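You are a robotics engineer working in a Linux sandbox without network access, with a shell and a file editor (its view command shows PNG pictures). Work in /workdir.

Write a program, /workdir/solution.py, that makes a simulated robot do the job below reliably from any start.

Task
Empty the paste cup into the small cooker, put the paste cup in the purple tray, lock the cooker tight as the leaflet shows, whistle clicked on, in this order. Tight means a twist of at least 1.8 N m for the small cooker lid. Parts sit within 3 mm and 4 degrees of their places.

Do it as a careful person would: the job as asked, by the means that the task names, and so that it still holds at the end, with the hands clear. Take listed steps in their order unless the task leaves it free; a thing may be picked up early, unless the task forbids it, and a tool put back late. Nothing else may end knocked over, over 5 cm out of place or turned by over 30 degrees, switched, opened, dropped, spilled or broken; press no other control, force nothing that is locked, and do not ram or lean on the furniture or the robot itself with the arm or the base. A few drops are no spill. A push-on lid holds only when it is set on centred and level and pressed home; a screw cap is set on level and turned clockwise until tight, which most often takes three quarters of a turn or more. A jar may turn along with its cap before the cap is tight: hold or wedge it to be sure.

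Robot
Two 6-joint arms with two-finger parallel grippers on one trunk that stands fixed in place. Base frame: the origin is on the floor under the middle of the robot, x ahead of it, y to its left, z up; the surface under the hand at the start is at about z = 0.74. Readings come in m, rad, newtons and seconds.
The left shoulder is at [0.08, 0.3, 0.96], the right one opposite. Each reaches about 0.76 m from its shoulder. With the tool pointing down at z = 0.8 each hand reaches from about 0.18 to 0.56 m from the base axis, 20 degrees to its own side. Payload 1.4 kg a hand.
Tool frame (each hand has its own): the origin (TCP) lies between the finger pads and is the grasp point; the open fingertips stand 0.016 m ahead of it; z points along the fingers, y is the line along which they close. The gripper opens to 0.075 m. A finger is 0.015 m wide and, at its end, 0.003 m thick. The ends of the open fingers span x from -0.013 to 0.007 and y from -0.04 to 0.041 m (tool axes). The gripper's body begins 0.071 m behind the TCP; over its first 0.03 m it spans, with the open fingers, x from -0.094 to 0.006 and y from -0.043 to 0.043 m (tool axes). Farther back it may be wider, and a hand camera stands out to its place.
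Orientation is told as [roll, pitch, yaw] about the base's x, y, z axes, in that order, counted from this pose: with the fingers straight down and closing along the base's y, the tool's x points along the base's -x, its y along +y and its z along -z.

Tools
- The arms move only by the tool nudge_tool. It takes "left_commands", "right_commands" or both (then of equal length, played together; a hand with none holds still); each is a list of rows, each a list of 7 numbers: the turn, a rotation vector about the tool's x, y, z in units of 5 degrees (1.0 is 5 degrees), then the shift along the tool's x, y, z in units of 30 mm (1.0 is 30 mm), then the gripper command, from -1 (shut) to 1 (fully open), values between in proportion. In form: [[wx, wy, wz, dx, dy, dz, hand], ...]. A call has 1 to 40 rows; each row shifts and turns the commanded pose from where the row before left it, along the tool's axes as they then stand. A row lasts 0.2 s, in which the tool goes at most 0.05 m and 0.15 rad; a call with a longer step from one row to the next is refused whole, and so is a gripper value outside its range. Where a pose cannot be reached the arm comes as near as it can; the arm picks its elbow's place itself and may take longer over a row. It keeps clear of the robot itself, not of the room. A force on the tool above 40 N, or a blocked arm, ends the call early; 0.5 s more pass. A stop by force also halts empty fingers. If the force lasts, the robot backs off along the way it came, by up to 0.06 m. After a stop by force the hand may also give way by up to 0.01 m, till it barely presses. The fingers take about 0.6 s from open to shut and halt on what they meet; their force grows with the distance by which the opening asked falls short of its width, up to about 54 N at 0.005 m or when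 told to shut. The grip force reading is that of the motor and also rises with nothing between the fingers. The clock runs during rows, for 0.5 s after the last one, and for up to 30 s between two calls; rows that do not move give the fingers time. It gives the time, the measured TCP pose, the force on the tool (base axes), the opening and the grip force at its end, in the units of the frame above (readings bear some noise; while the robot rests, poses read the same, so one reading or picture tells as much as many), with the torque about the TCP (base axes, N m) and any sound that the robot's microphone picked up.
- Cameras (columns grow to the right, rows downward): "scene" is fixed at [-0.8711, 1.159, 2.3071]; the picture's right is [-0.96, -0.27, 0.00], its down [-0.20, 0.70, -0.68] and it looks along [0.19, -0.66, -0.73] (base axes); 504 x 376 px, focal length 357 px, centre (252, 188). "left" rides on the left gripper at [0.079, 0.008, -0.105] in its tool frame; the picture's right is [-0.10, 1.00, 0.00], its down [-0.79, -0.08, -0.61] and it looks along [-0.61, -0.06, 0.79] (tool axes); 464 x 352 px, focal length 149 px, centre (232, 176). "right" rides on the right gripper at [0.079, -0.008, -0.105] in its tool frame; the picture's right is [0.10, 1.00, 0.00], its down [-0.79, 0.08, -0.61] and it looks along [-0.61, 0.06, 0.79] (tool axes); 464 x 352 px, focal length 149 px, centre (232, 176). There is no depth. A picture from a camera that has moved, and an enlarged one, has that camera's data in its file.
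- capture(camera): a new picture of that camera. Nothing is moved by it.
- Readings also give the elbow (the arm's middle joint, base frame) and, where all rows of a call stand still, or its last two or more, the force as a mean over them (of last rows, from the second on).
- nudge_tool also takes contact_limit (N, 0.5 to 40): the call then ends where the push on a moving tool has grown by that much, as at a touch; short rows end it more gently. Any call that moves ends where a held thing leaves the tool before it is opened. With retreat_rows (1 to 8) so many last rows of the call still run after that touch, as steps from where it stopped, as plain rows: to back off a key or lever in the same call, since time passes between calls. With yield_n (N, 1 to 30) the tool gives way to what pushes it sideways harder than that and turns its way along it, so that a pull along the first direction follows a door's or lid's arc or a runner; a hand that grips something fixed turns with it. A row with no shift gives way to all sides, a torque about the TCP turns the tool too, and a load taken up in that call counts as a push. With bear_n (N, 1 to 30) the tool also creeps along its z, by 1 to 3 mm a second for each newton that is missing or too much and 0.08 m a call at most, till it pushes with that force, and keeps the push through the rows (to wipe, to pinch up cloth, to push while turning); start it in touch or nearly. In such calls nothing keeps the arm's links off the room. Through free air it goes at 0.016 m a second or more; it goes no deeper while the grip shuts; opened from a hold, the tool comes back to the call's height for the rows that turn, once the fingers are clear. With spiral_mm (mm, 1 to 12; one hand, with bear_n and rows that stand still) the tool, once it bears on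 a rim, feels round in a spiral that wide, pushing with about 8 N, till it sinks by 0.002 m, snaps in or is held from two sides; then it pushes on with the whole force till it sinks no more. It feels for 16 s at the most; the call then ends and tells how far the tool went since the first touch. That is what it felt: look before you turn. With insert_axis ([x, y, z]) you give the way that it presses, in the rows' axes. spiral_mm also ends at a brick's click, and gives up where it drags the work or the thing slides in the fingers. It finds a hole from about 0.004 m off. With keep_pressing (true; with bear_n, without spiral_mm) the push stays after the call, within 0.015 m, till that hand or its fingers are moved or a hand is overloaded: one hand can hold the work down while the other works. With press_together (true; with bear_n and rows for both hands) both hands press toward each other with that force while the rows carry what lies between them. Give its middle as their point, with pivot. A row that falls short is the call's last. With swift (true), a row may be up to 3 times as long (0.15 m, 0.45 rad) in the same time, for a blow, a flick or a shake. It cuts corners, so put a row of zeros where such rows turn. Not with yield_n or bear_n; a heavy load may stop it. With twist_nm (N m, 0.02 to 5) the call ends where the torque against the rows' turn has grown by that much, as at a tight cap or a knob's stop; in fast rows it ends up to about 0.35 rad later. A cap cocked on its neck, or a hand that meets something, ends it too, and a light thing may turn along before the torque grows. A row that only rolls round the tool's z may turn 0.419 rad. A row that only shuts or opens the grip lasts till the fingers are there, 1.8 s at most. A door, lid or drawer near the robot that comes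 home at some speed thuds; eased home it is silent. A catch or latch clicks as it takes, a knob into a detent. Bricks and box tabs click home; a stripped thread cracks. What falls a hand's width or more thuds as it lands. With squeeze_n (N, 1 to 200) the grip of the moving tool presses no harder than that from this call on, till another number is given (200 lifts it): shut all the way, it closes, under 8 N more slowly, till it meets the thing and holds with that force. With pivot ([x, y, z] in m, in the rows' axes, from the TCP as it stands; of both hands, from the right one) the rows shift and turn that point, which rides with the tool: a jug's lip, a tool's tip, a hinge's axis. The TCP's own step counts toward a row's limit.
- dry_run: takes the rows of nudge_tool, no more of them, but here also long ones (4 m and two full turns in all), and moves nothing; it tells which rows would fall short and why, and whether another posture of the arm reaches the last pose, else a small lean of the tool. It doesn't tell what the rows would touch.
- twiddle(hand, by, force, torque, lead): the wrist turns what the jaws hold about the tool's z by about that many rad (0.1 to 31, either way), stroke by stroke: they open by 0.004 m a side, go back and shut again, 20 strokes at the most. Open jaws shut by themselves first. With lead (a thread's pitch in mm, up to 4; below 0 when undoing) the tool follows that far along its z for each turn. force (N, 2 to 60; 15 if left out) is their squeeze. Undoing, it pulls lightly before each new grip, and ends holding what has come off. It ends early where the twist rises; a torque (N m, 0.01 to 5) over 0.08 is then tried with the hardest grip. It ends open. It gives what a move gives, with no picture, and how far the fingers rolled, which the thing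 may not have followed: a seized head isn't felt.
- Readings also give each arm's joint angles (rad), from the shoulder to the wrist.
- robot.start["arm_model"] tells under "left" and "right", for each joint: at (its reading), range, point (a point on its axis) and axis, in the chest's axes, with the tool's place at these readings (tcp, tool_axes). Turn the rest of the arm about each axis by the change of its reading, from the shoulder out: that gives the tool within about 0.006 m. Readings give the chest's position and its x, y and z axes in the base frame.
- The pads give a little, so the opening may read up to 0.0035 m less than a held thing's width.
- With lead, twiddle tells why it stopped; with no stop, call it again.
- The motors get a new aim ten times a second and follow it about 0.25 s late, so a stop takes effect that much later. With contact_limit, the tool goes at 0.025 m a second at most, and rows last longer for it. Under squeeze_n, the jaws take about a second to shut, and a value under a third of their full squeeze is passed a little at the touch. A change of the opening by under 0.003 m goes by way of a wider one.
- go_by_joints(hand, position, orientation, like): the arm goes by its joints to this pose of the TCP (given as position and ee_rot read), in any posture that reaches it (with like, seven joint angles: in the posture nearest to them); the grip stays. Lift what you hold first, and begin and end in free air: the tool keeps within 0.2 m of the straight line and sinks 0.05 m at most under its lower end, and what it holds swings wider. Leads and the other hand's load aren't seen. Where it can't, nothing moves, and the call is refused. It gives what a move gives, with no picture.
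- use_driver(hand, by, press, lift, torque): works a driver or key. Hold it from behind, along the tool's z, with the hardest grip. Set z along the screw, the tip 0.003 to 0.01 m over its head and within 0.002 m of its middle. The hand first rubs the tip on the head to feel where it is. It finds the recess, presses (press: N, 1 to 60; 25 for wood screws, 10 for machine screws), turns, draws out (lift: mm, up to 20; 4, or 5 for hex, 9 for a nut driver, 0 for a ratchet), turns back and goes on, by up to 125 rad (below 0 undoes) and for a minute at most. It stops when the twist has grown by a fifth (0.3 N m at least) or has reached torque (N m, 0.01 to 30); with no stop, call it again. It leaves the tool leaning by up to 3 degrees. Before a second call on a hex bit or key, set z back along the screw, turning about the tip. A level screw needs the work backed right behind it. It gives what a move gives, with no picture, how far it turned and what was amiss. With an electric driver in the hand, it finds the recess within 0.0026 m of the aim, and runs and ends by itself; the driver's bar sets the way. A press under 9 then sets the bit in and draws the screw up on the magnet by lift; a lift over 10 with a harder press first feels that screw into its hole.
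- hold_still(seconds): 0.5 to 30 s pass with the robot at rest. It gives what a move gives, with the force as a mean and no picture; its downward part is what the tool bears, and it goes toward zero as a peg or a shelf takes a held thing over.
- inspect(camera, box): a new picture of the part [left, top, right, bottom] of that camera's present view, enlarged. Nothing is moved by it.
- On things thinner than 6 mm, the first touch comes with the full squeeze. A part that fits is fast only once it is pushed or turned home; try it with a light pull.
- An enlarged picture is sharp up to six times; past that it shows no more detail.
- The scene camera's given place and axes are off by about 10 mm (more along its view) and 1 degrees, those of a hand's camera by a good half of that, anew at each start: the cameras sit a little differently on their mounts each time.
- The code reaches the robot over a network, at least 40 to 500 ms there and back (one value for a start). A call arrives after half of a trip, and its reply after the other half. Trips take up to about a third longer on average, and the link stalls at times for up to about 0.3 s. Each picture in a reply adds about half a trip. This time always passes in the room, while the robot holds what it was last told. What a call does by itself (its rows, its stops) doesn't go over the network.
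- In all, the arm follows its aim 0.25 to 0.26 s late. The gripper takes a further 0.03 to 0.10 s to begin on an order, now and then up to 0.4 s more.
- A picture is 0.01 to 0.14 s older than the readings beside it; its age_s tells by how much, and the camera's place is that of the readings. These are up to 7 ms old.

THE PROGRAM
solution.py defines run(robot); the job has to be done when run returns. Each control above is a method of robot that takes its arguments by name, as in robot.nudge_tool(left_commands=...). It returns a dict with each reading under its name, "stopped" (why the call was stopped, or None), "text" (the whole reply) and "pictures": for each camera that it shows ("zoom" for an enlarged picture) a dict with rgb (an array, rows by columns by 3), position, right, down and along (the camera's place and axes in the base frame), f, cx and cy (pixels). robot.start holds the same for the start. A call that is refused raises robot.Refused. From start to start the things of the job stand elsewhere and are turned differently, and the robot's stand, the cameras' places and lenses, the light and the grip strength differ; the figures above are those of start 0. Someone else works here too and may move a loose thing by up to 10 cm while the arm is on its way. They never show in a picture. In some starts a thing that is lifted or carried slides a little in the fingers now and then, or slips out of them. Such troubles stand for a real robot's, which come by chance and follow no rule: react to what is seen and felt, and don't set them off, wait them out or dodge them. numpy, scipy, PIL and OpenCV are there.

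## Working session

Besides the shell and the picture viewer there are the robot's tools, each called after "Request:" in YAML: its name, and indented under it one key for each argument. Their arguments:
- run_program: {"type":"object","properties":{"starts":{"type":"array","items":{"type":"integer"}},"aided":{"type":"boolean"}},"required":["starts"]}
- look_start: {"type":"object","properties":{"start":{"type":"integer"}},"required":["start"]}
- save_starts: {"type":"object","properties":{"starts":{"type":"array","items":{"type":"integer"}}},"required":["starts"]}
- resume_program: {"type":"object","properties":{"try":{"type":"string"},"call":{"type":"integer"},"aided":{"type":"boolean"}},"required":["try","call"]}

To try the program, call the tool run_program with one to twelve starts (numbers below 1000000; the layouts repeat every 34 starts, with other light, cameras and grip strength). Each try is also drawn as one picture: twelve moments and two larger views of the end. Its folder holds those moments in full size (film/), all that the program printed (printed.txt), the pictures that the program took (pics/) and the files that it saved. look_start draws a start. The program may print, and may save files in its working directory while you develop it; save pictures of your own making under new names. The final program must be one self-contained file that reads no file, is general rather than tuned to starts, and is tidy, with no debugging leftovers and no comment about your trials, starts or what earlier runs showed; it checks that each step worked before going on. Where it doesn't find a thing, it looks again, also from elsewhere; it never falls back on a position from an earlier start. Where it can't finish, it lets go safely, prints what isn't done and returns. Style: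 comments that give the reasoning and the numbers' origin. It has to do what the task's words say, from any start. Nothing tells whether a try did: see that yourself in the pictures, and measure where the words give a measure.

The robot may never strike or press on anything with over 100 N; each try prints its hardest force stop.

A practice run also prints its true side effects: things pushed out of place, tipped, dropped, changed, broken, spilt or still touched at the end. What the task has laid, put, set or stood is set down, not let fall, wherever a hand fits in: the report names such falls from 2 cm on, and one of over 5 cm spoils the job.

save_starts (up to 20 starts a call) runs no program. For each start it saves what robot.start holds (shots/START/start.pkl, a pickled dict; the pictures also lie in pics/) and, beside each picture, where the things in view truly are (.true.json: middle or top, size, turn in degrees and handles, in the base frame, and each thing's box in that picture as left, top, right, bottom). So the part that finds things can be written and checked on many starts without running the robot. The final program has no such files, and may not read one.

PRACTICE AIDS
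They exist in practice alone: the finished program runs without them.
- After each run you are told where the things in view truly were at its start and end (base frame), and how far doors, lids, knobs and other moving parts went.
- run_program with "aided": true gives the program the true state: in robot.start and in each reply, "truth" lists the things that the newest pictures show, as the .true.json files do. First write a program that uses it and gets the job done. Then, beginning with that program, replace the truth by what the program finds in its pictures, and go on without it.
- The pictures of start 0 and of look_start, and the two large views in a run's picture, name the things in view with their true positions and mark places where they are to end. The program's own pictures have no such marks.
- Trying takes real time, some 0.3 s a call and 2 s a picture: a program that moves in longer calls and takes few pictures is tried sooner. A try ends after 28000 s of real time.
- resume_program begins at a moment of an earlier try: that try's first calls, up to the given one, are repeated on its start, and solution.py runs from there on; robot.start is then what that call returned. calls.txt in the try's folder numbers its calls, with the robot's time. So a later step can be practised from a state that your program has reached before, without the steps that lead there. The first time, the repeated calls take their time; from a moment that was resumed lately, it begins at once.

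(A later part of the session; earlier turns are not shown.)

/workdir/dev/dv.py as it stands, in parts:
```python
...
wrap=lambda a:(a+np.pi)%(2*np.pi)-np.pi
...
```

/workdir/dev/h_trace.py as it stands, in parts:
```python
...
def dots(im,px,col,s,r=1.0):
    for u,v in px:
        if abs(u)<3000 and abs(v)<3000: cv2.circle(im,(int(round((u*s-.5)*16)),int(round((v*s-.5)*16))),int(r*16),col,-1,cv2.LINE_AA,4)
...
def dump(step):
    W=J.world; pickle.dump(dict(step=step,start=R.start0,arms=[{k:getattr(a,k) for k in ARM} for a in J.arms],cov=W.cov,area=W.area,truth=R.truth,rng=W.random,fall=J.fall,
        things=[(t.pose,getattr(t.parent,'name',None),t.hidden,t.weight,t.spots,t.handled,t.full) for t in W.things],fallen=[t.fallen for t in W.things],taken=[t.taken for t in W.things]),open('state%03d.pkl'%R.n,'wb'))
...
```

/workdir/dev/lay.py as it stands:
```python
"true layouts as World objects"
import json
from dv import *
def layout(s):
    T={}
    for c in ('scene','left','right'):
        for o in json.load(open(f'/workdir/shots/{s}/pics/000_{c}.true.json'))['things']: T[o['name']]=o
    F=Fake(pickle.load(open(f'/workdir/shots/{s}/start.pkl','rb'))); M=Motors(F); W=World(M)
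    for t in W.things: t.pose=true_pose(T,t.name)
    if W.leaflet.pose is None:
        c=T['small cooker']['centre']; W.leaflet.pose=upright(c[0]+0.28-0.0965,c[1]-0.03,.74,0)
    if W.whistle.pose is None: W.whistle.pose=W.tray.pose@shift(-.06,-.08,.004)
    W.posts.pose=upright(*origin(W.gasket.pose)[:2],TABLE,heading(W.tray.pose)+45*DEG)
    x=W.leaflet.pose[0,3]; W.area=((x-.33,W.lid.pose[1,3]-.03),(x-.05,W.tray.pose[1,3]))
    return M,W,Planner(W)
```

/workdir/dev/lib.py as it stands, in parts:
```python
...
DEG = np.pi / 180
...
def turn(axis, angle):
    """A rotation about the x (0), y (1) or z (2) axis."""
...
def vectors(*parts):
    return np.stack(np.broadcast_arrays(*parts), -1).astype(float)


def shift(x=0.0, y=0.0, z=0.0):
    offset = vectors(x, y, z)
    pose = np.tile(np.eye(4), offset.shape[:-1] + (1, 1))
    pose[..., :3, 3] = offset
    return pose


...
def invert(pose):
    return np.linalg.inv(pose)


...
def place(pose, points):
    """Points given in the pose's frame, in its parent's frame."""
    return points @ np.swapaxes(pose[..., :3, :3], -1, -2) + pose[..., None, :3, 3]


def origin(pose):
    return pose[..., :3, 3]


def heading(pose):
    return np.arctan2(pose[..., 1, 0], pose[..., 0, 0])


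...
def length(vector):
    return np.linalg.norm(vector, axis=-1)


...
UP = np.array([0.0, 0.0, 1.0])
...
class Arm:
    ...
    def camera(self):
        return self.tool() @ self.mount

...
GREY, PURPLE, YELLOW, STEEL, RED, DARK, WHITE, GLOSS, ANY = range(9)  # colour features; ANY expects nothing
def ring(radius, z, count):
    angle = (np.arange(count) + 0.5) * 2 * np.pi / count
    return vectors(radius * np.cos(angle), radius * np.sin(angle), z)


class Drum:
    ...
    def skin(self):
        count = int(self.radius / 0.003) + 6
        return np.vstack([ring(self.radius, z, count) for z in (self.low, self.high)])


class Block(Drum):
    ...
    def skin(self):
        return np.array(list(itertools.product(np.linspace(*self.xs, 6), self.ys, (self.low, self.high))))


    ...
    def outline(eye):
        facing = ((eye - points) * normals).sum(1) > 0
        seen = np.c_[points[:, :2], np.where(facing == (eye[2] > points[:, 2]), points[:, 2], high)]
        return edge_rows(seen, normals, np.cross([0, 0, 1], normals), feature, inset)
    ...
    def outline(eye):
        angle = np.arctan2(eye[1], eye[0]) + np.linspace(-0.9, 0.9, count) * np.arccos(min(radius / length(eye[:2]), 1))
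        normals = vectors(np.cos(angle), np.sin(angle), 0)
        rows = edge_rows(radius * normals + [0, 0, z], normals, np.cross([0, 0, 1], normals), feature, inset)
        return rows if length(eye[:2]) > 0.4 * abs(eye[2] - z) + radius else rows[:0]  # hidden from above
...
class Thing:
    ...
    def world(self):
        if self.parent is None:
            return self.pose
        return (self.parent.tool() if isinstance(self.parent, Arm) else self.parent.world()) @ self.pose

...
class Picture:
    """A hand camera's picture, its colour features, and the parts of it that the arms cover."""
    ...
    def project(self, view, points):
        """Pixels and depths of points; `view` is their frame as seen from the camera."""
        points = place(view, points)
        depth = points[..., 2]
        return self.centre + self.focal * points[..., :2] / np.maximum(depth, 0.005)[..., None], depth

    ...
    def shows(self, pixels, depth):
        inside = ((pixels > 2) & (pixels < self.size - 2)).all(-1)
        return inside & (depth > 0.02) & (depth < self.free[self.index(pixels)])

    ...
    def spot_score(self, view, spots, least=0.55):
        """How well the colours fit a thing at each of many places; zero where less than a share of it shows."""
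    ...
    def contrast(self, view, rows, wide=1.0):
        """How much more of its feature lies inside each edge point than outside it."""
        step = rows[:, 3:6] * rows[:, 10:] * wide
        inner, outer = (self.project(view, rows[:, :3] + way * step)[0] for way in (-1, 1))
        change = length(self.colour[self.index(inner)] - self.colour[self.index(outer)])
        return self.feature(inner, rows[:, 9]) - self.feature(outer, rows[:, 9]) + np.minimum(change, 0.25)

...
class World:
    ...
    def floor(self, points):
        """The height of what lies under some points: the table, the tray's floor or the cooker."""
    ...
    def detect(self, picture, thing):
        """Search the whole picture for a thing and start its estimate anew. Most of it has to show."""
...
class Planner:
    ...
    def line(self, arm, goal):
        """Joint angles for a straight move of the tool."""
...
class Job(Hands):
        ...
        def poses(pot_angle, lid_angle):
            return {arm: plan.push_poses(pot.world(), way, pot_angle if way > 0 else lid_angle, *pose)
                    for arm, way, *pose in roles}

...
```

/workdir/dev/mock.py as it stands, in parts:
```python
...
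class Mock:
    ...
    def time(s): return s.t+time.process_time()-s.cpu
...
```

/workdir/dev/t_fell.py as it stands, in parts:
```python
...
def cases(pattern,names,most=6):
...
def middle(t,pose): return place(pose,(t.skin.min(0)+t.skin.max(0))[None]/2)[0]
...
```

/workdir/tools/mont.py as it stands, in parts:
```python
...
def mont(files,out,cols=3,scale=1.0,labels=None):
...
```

View /workdir/tmp/m.png

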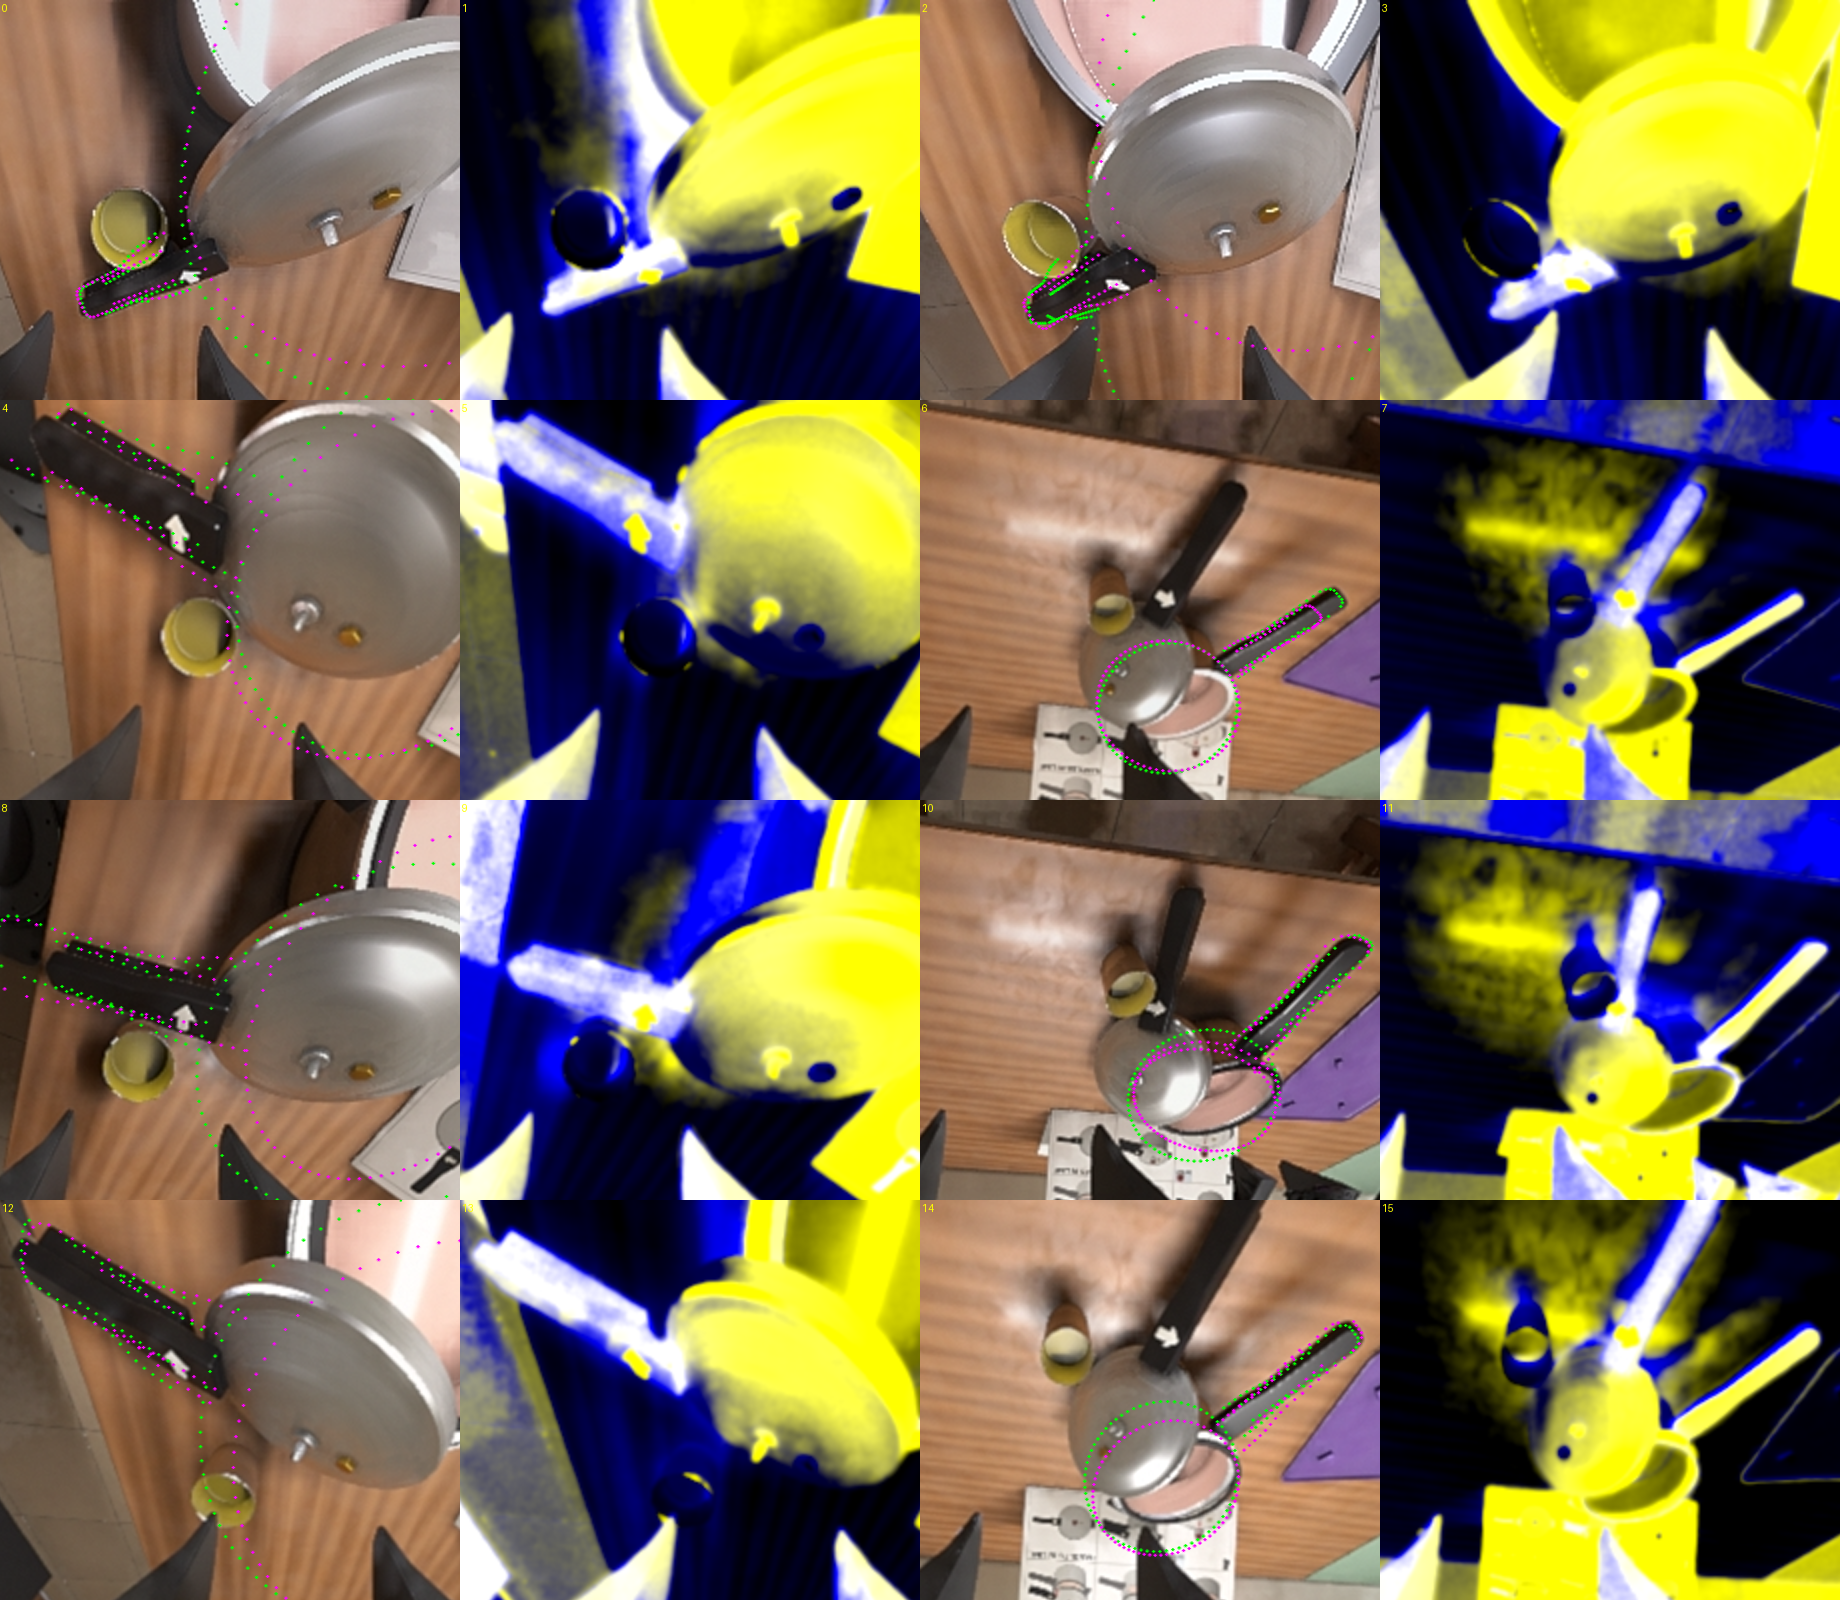

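```bash
cd /workdir; cat > dev/t_multi.py <<'P'
import sys; sys.path[:0]=['/workdir/dev']
from t_fell import *
name=sys.argv[1]; G={}
for tag,W,pic,t,o,rgb in cases('042*',[name],10):
    pic.cam=pic.arm.camera(); pic.rgb=rgb; pic.o=o; pic.tag=tag; G.setdefault(tag.split()[0],[W,t,[]])[2].append(pic)
out={}
for k,(W,t,pics) in G.items():
    out[k]=dict(pot=W.pot.world(),tray=W.tray.world(),lost=t.lost,pics=[dict(tag=p.tag,o=p.o,cam=p.cam,rgb=p.rgb,focal=p.focal,centre=p.centre,size=p.size,colour=p.colour,features=p.features.astype(np.float16),free=p.free) for p in pics])
pickle.dump(out,open('/workdir/tmp/multi_%s.pkl'%name,'wb'))
P
python3 dev/t_multi.py lid; python3 dev/t_multi.py gasket; cat > dev/t_multi2.py <<'P'
import sys; sys.path[:0]=['/workdir/dev']
from t_fell import *
from lay import layout
def load(name):
    M,W,P=layout(0); t=getattr(W,name)
    for k,d in pickle.load(open('/workdir/tmp/multi_%s.pkl'%name,'rb')).items():
        W.pot.pose,W.tray.pose,t.lost,t.pose=d['pot'],d['tray'],d['lost'],None; pics=[]
        for p in d['pics']:
            q=Picture.__new__(Picture); q.__dict__.update(p); q.features=q.features.astype(np.float32); pics.append(q)
        yield k,W,t,pics
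def score(t,pics,poses,wide=1):
    rows=t.outline(UP+.01)[::3]
    return np.array([(p.contrast(invert(p.cam)@poses,rows,wide)*p.shows(*p.project(invert(p.cam)@poses,rows[:,:3]))).mean(-1) for p in pics])
def truth(t,pics):
    o=[p.o for p in pics if p.o][0]; pics=[p for p in pics if p.o and length(np.array(p.o['centre'])-o['centre'])<.003]; w=np.arange(0,360,3)*DEG; T=turn(2,w)@turn(1,min(o['tilt'],180-o['tilt'])*DEG)@turn(2,-w)
    for _ in range(5): T=T@turn(2,o['yaw']*DEG-heading(T))
    T=shift(*o['centre'])@T@shift(*-(t.skin.min(0)+t.skin.max(0))/2); return T[score(t,pics,T,1.3).sum(0).argmax()],pics
if __name__=='__main__':
  ims=[]
  for k,W,t,pics in load(sys.argv[1]):
    T,pics=truth(t,pics); sk=place(T,t.skin); print(k,'pitch %.0f roll %.0f'%(-np.arcsin(T[2,0])/DEG,np.arcsin(T[2,1])/DEG),'sunk %.0f'%((W.floor(sk)-sk[:,2]).max()*1e3),'moved',np.round(origin(T-t.lost)*1e3),'yaw %.0f'%(wrap(heading(T)-heading(t.lost))/DEG),np.round(score(t,pics,T,1.3),2))
    for p in pics[2:5:2]:
        im=cv2.resize(p.rgb,None,fx=1.5,fy=1.5,interpolation=cv2.INTER_CUBIC); dots(im,p.project(invert(p.cam)@T,t.outline(origin(invert(T)@p.cam))[:,:3])[0],(0,255,0),1.5); ims.append(im[:300,100:600])
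  mont(ims,'/workdir/tmp/m.png',4,.9)
P
python3 dev/t_multi2.py gasket; python3 dev/t_multi2.py lid
```

```text
042_0 pitch -62 roll 12 sunk 0 moved [ -25.  -40. -107.] yaw 36 [0.71 0.54 0.02 0.25 0.29 0.68 0.4  0.61 0.08 0.28]
042_10 pitch -2 roll -4 sunk 107 moved [  11.  115. -155.] yaw 3 [0.77 0.81 0.   0.82 0.86]
042_30 pitch -0 roll 0 sunk 4 moved [ -4.   0. -52.] yaw -155 [0.92 0.82 0.62 0.55 0.55 0.87 0.53 0.78 0.75 0.55]
042_31 pitch 16 roll -53 sunk 0 moved [  44.  -21. -237.] yaw -127 [0.23 0.17 0.22 0.23 0.08 0.22 0.27 0.19 0.32 0.08]
042_32 pitch 5 roll 0 sunk 5 moved [ -1.   2. -53.] yaw -152 [0.84 0.64 0.67 0.36 0.5  0.85 0.33 0.72 0.45 0.48]
042_33 pitch 1 roll -1 sunk 3 moved [ -2.   1. -52.] yaw 46 [0.77 0.58 0.32 0.33 0.61 0.87 0.68 0.7  0.95 0.71]
042_4 pitch 1 roll -3 sunk 5 moved [ -3.   1. -55.] yaw -8 [0.86 0.59 0.8  0.72 0.61 0.88 0.77 0.69 0.79 0.57]
042_7 pitch -1 roll 0 sunk 3 moved [ -0.  -1. -52.] yaw -56 [0.4  0.28 0.61 0.24 0.62 0.37 0.14 0.53 0.79 0.61]
042_0 pitch 15 roll 41 sunk 109 moved [-14. -10. -84.] yaw 17 [0.5  0.48 0.15 0.39 0.43 0.45 0.51 0.28 0.39 0.41]
042_10 pitch -0 roll 0 sunk 0 moved [ -5.   4. -68.] yaw -123 [0.56 0.52 0.5 ]
042_30 pitch -0 roll 0 sunk 11 moved [ -8.  -3. -57.] yaw -1 [0.62 0.71 0.39 0.66 0.56 0.64 0.45 0.47 0.82 0.56]
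042_31 pitch 23 roll -43 sunk 7 moved [-50. -83. -46.] yaw -23 [ 0.08  0.13  0.3  -0.01  0.46  0.06  0.    0.21  0.04  0.44]
042_32 pitch 13 roll -2 sunk 3 moved [-11. -11. -29.] yaw 3 [0.82 0.66 0.82 0.37 0.81 0.83 0.46 0.66 0.77 0.81]
042_33 pitch 17 roll -41 sunk 5 moved [ -26. -109. -100.] yaw -26 [0.16 0.16 0.2  0.04 0.47 0.13 0.17 0.23 0.04 0.48]
042_4 pitch 19 roll -43 sunk 5 moved [-62. -73. -87.] yaw -25 [0.1  0.04 0.3  0.33 0.41 0.09 0.09 0.2  0.26 0.4 ]
042_7 pitch 26 roll -16 sunk 14 moved [-46. -50. -64.] yaw -7 [0.16 0.23 0.42 0.26 0.52 0.13 0.   0.4  0.2  0.52]
```

View /workdir/tmp/m.png

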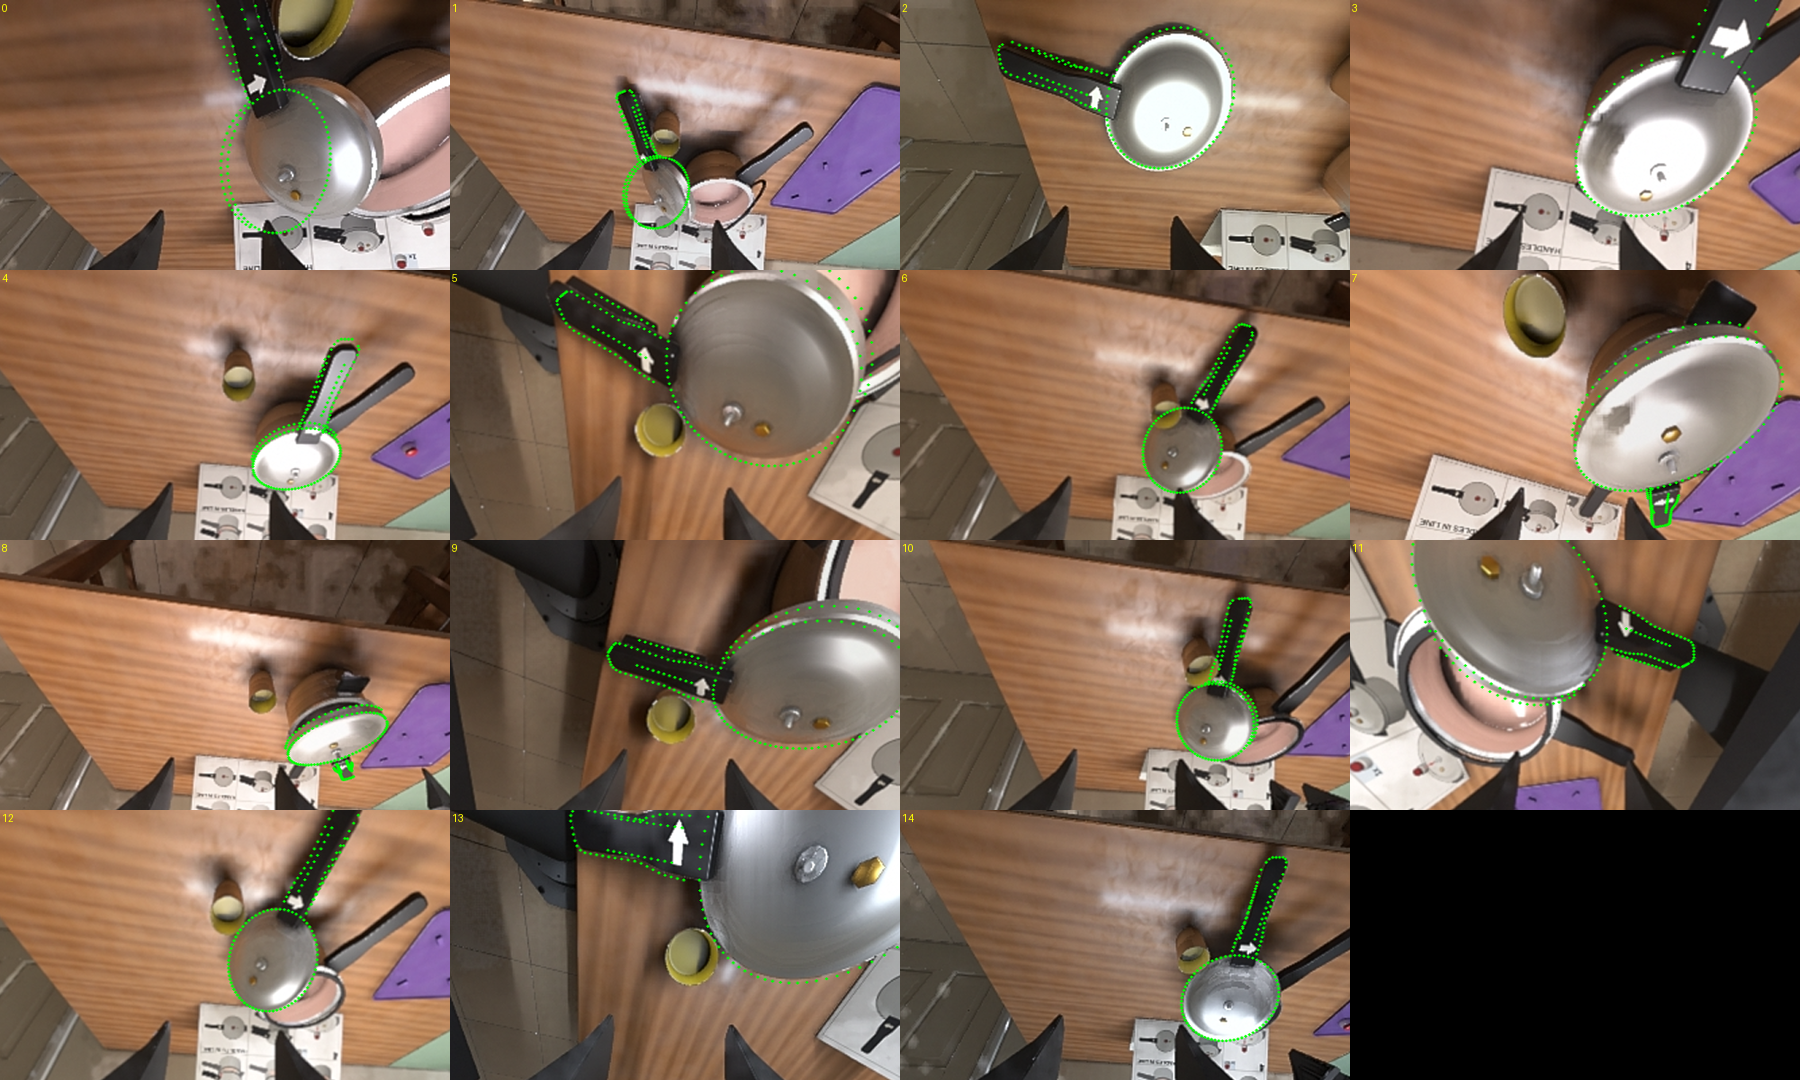

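```bash
cd /workdir; python3 - <<'P'
import sys; sys.path[:0]=['/workdir/dev']
from t_fell import *
ims=[]
for tag,W,pic,t,o,rgb in cases('042_start[13]0',['lid'],4):
    if not W.detect(pic,t): continue
    X,Y=np.meshgrid(np.arange(-.1,.23,.0005),np.arange(.1,-.1,-.0005)); Z=np.where(X>.07,.0316,.028)
    px=pic.project(invert(pic.arm.camera())@t.world(),vectors(X,Y,Z))[0].astype(np.float32)-.5
    im=cv2.remap(rgb,px,None,cv2.INTER_CUBIC)
    for x in np.arange(-.1,.23,.02): cv2.line(im,(int((x+.1)/.0005),0),(int((x+.1)/.0005),12 if abs(x*10-round(x*10))>.01 else 40),(0,255,0))
    im[::40,:12]=(0,255,0); ims.append(im)
    w=cv2.remap(pic.features[...,WHITE].copy(),px,None,cv2.INTER_LINEAR)*(abs(Y)<.014)*(X>.095)*(X<.15)>.7; print(tag,X[w].mean(),Y[w].mean(),X[w].std(),Y[w].std())
mont(ims,'/workdir/tmp/m.png',3,.8)
P
```

```text
042_10 lid 71r 0.10062150433944086 0.0009720347155254723 0.003228323671100998 0.006619365310477207
042_10 lid 73r 0.10042040816326549 0.0008183673469386922 0.0031259760658096875 0.006521915127190847
042_10 lid 75r 0.10065605928509173 0.000812118570183004 0.003447016499021097 0.00696621323947849
042_30 lid 72r 0.10233393994540509 -0.0005846223839855255 0.003563149791007131 0.006515895739412009
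042_30 lid 74r 0.10052946768060853 0.0002989543726234912 0.0032775719158249063 0.0067789814988253455
042_30 lid 78r 0.10153664658634555 0.0002745983935742141 0.003241286186712786 0.006576713463370181
```

View /workdir/tmp/m.png

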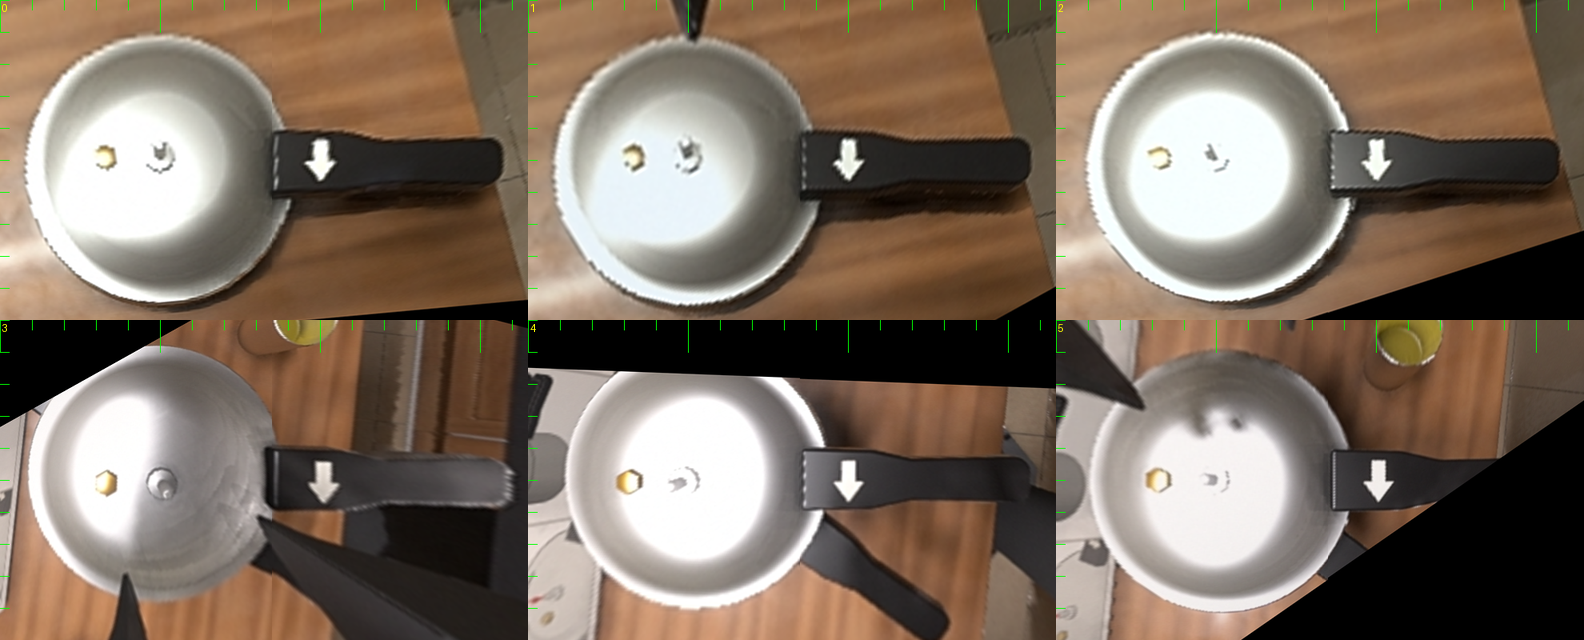

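```bash
cd /workdir; cat > dev/t_multi3.py <<'P'
import sys; sys.path[:0]=['/workdir/dev']
from t_multi2 import *
ac=[-.008,0,.008]
MARKS={'lid':[(WHITE,vectors(.1,ac,.0316),.3),(WHITE,vectors(np.array([.082,.118])[:,None],ac,.0316).reshape(-1,3),-.3),(DARK,vectors(np.linspace(.125,.205,6),0,.028),.2),
  (GREY,np.vstack([ring(.02,.025,4),ring(.055,.022,10)]),.3),(GREY,vectors([-.035],0,.028),-.15)],'gasket':[]}
def sc(t,p,poses,wide,cap):
    rows=t.outline(UP+.01)[::4]; v=invert(p.cam)@poses
    return (np.clip(p.contrast(v,rows,wide if t.turns else 1),0,cap)*p.shows(*p.project(v,rows[:,:3]))).mean(-1)+p.spot_score(v,MARKS[t.name])
def cem(W,t,pics,rng,cap,N=20000):
    last=t.lost; skin=t.skin[::2]; steps=np.array([.05,.05,.5,.5,.3*t.turns]); tries=np.r_[origin(last)[:2],0,0,heading(last)][None]
    for count,keep,scatter,wide in [(N,200,1,2),(20,100,.25,2),(30,60,.15,1.6),(30,40,.1,1.3),(40,20,.06,1),(40,20,.04,1),(40,10,.02,1)]:
        tries=tries[:,None]+scatter*steps*rng.normal(size=(len(tries),count,5))*(np.arange(count)>0)[:,None]
        x,y,roll,pitch,yaw=tries.reshape(-1,5).T; poses=shift(x,y)@turn(0,roll)@turn(1,pitch)@turn(2,yaw); pts=place(poses,skin); poses[:,2,3]=(W.floor(pts)-pts[...,2]).max(1)
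        s=np.mean([sc(t,p,poses,wide,cap) for p in pics],0); k=min(count,40)
        best=s.reshape(-1,k).argmax(1)+np.arange(0,len(s),k); best=best[np.argsort(-s[best])[:keep]]; tries=tries.reshape(-1,5)[best]
    return poses[best],s[best]
if __name__=='__main__':
  cap=float(sys.argv[2]); ims=[]
  for k,W,t,pics in load(sys.argv[1]):
    T,pics=truth(t,pics); o=k+' '
    for sel in ([0],[0,1],[0,1,2],[0,1,2,3],[4],[1,2,3,4]):
        ps=[pics[i] for i in sel if i<len(pics)]
        if not ps: continue
        t0=time.time(); P,s=cem(W,t,ps,np.random.default_rng(0),cap); e=length(middle(t,P[0])-middle(t,T))*1e3; a=np.arccos(min(abs(P[0][:3,2]@T[:3,2]),1))/DEG
        o+='| %3.0fmm %2.0fd %.2f/%.2f '%(e,a,s[0],np.mean([sc(t,p,T,1,cap) for p in ps]))
    print(o,'%.1fs'%(time.time()-t0),flush=True)
P
export OMP_NUM_THREADS=1; python3 dev/t_multi3.py lid 0.4 > tmp/a.txt & python3 dev/t_multi3.py gasket 1.3; wait; cat tmp/a.txt
```

```text
042_0 |  71mm  8d 0.53/0.68 |   3mm  2d 0.62/0.59 |   3mm  2d 0.38/0.42 |  11mm  3d 0.31/0.36 | 122mm 59d 0.35/0.26 | 128mm 60d 0.26/0.26  3.0s
042_10 | 155mm 70d 0.46/0.76 |  13mm 12d 0.42/0.75 |  16mm 12d 0.28/0.50 |  17mm 12d 0.37/0.57 |  12mm 12d 0.64/0.84 |  14mm 11d 0.42/0.59  3.0s
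042_30 |   6mm  0d 0.82/0.82 |   4mm  0d 0.72/0.83 |   4mm  0d 0.70/0.77 |   4mm  0d 0.66/0.72 |   9mm  2d 0.64/0.52 |   4mm  0d 0.62/0.65  3.0s
042_31 | 113mm 90d 0.47/0.21 | 142mm 44d 0.31/0.17 | 140mm 45d 0.25/0.18 | 112mm 63d 0.25/0.19 | 144mm 56d 0.28/0.10 | 112mm 62d 0.25/0.16  2.8s
042_32 |   3mm  3d 0.84/0.78 |   3mm  3d 0.72/0.70 |   3mm  2d 0.70/0.70 |   3mm  3d 0.60/0.60 |   9mm  1d 0.53/0.49 |   3mm  1d 0.51/0.53  2.9s
042_33 |   4mm  1d 0.79/0.71 |   4mm  1d 0.71/0.65 |   4mm  1d 0.59/0.55 |   3mm  1d 0.53/0.50 |   7mm  2d 0.62/0.57 |   3mm  1d 0.47/0.47  2.6s
042_4 |   7mm  1d 0.85/0.80 |   5mm  2d 0.74/0.71 |   5mm  2d 0.76/0.75 |   4mm  2d 0.75/0.73 |   9mm  2d 0.62/0.60 |   3mm  3d 0.68/0.69  3.1s
042_7 |  11mm  6d 0.52/0.41 |   5mm  2d 0.42/0.35 |   5mm  1d 0.51/0.42 |   4mm  1d 0.46/0.38 |   7mm  1d 0.65/0.53 |   7mm  1d 0.51/0.41  2.7s
042_0 |   4mm 87d 0.87/0.58 |   4mm 89d 0.84/0.50 |  22mm 74d 0.60/0.36 |   3mm 90d 0.66/0.41 |  32mm 70d 0.85/0.62 |  11mm 84d 0.68/0.42  4.8s
042_10 | 178mm 53d 0.62/0.82 |  69mm 40d 0.55/0.81 |  67mm 22d 0.50/0.78 |  67mm 22d 0.50/0.78 |  86mm 31d 0.52/0.76  3.1s
042_30 |   3mm  6d 1.03/0.99 |   2mm  8d 0.97/0.93 |   2mm  7d 0.69/0.68 |   5mm 10d 0.67/0.58 | 105mm 78d 0.72/0.49 |   5mm 10d 0.61/0.45  5.0s
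042_31 | 101mm 37d 0.69/0.05 | 124mm 28d 0.60/0.09 | 192mm 64d 0.51/0.33 | 203mm 63d 0.49/0.25 |   4mm  4d 0.98/0.94 |   3mm  4d 0.49/0.47  5.0s
042_32 |   4mm  1d 1.04/1.00 |  24mm  2d 0.77/0.64 |  29mm  2d 0.80/0.70 |   6mm  2d 0.63/0.57 |   5mm  3d 0.77/0.63 |  26mm  5d 0.58/0.48  4.7s
042_33 | 218mm 87d 0.75/0.44 | 154mm 47d 0.59/0.27 | 100mm 15d 0.53/0.44 | 106mm  6d 0.42/0.34 |  20mm 12d 1.03/1.01 |   5mm  7d 0.50/0.48  4.7s
042_4 | 196mm 57d 0.72/0.05 | 218mm 48d 0.55/0.05 | 218mm 48d 0.54/0.32 | 180mm 46d 0.44/0.45 |  24mm  9d 1.01/0.98 |   8mm  1d 0.67/0.68  4.8s
042_7 |  96mm 50d 0.73/0.09 |  77mm 24d 0.61/0.52 |   4mm  4d 0.69/0.68 |   4mm  5d 0.53/0.54 |  16mm 12d 0.96/0.90 |   5mm  6d 0.75/0.75  4.7s
```

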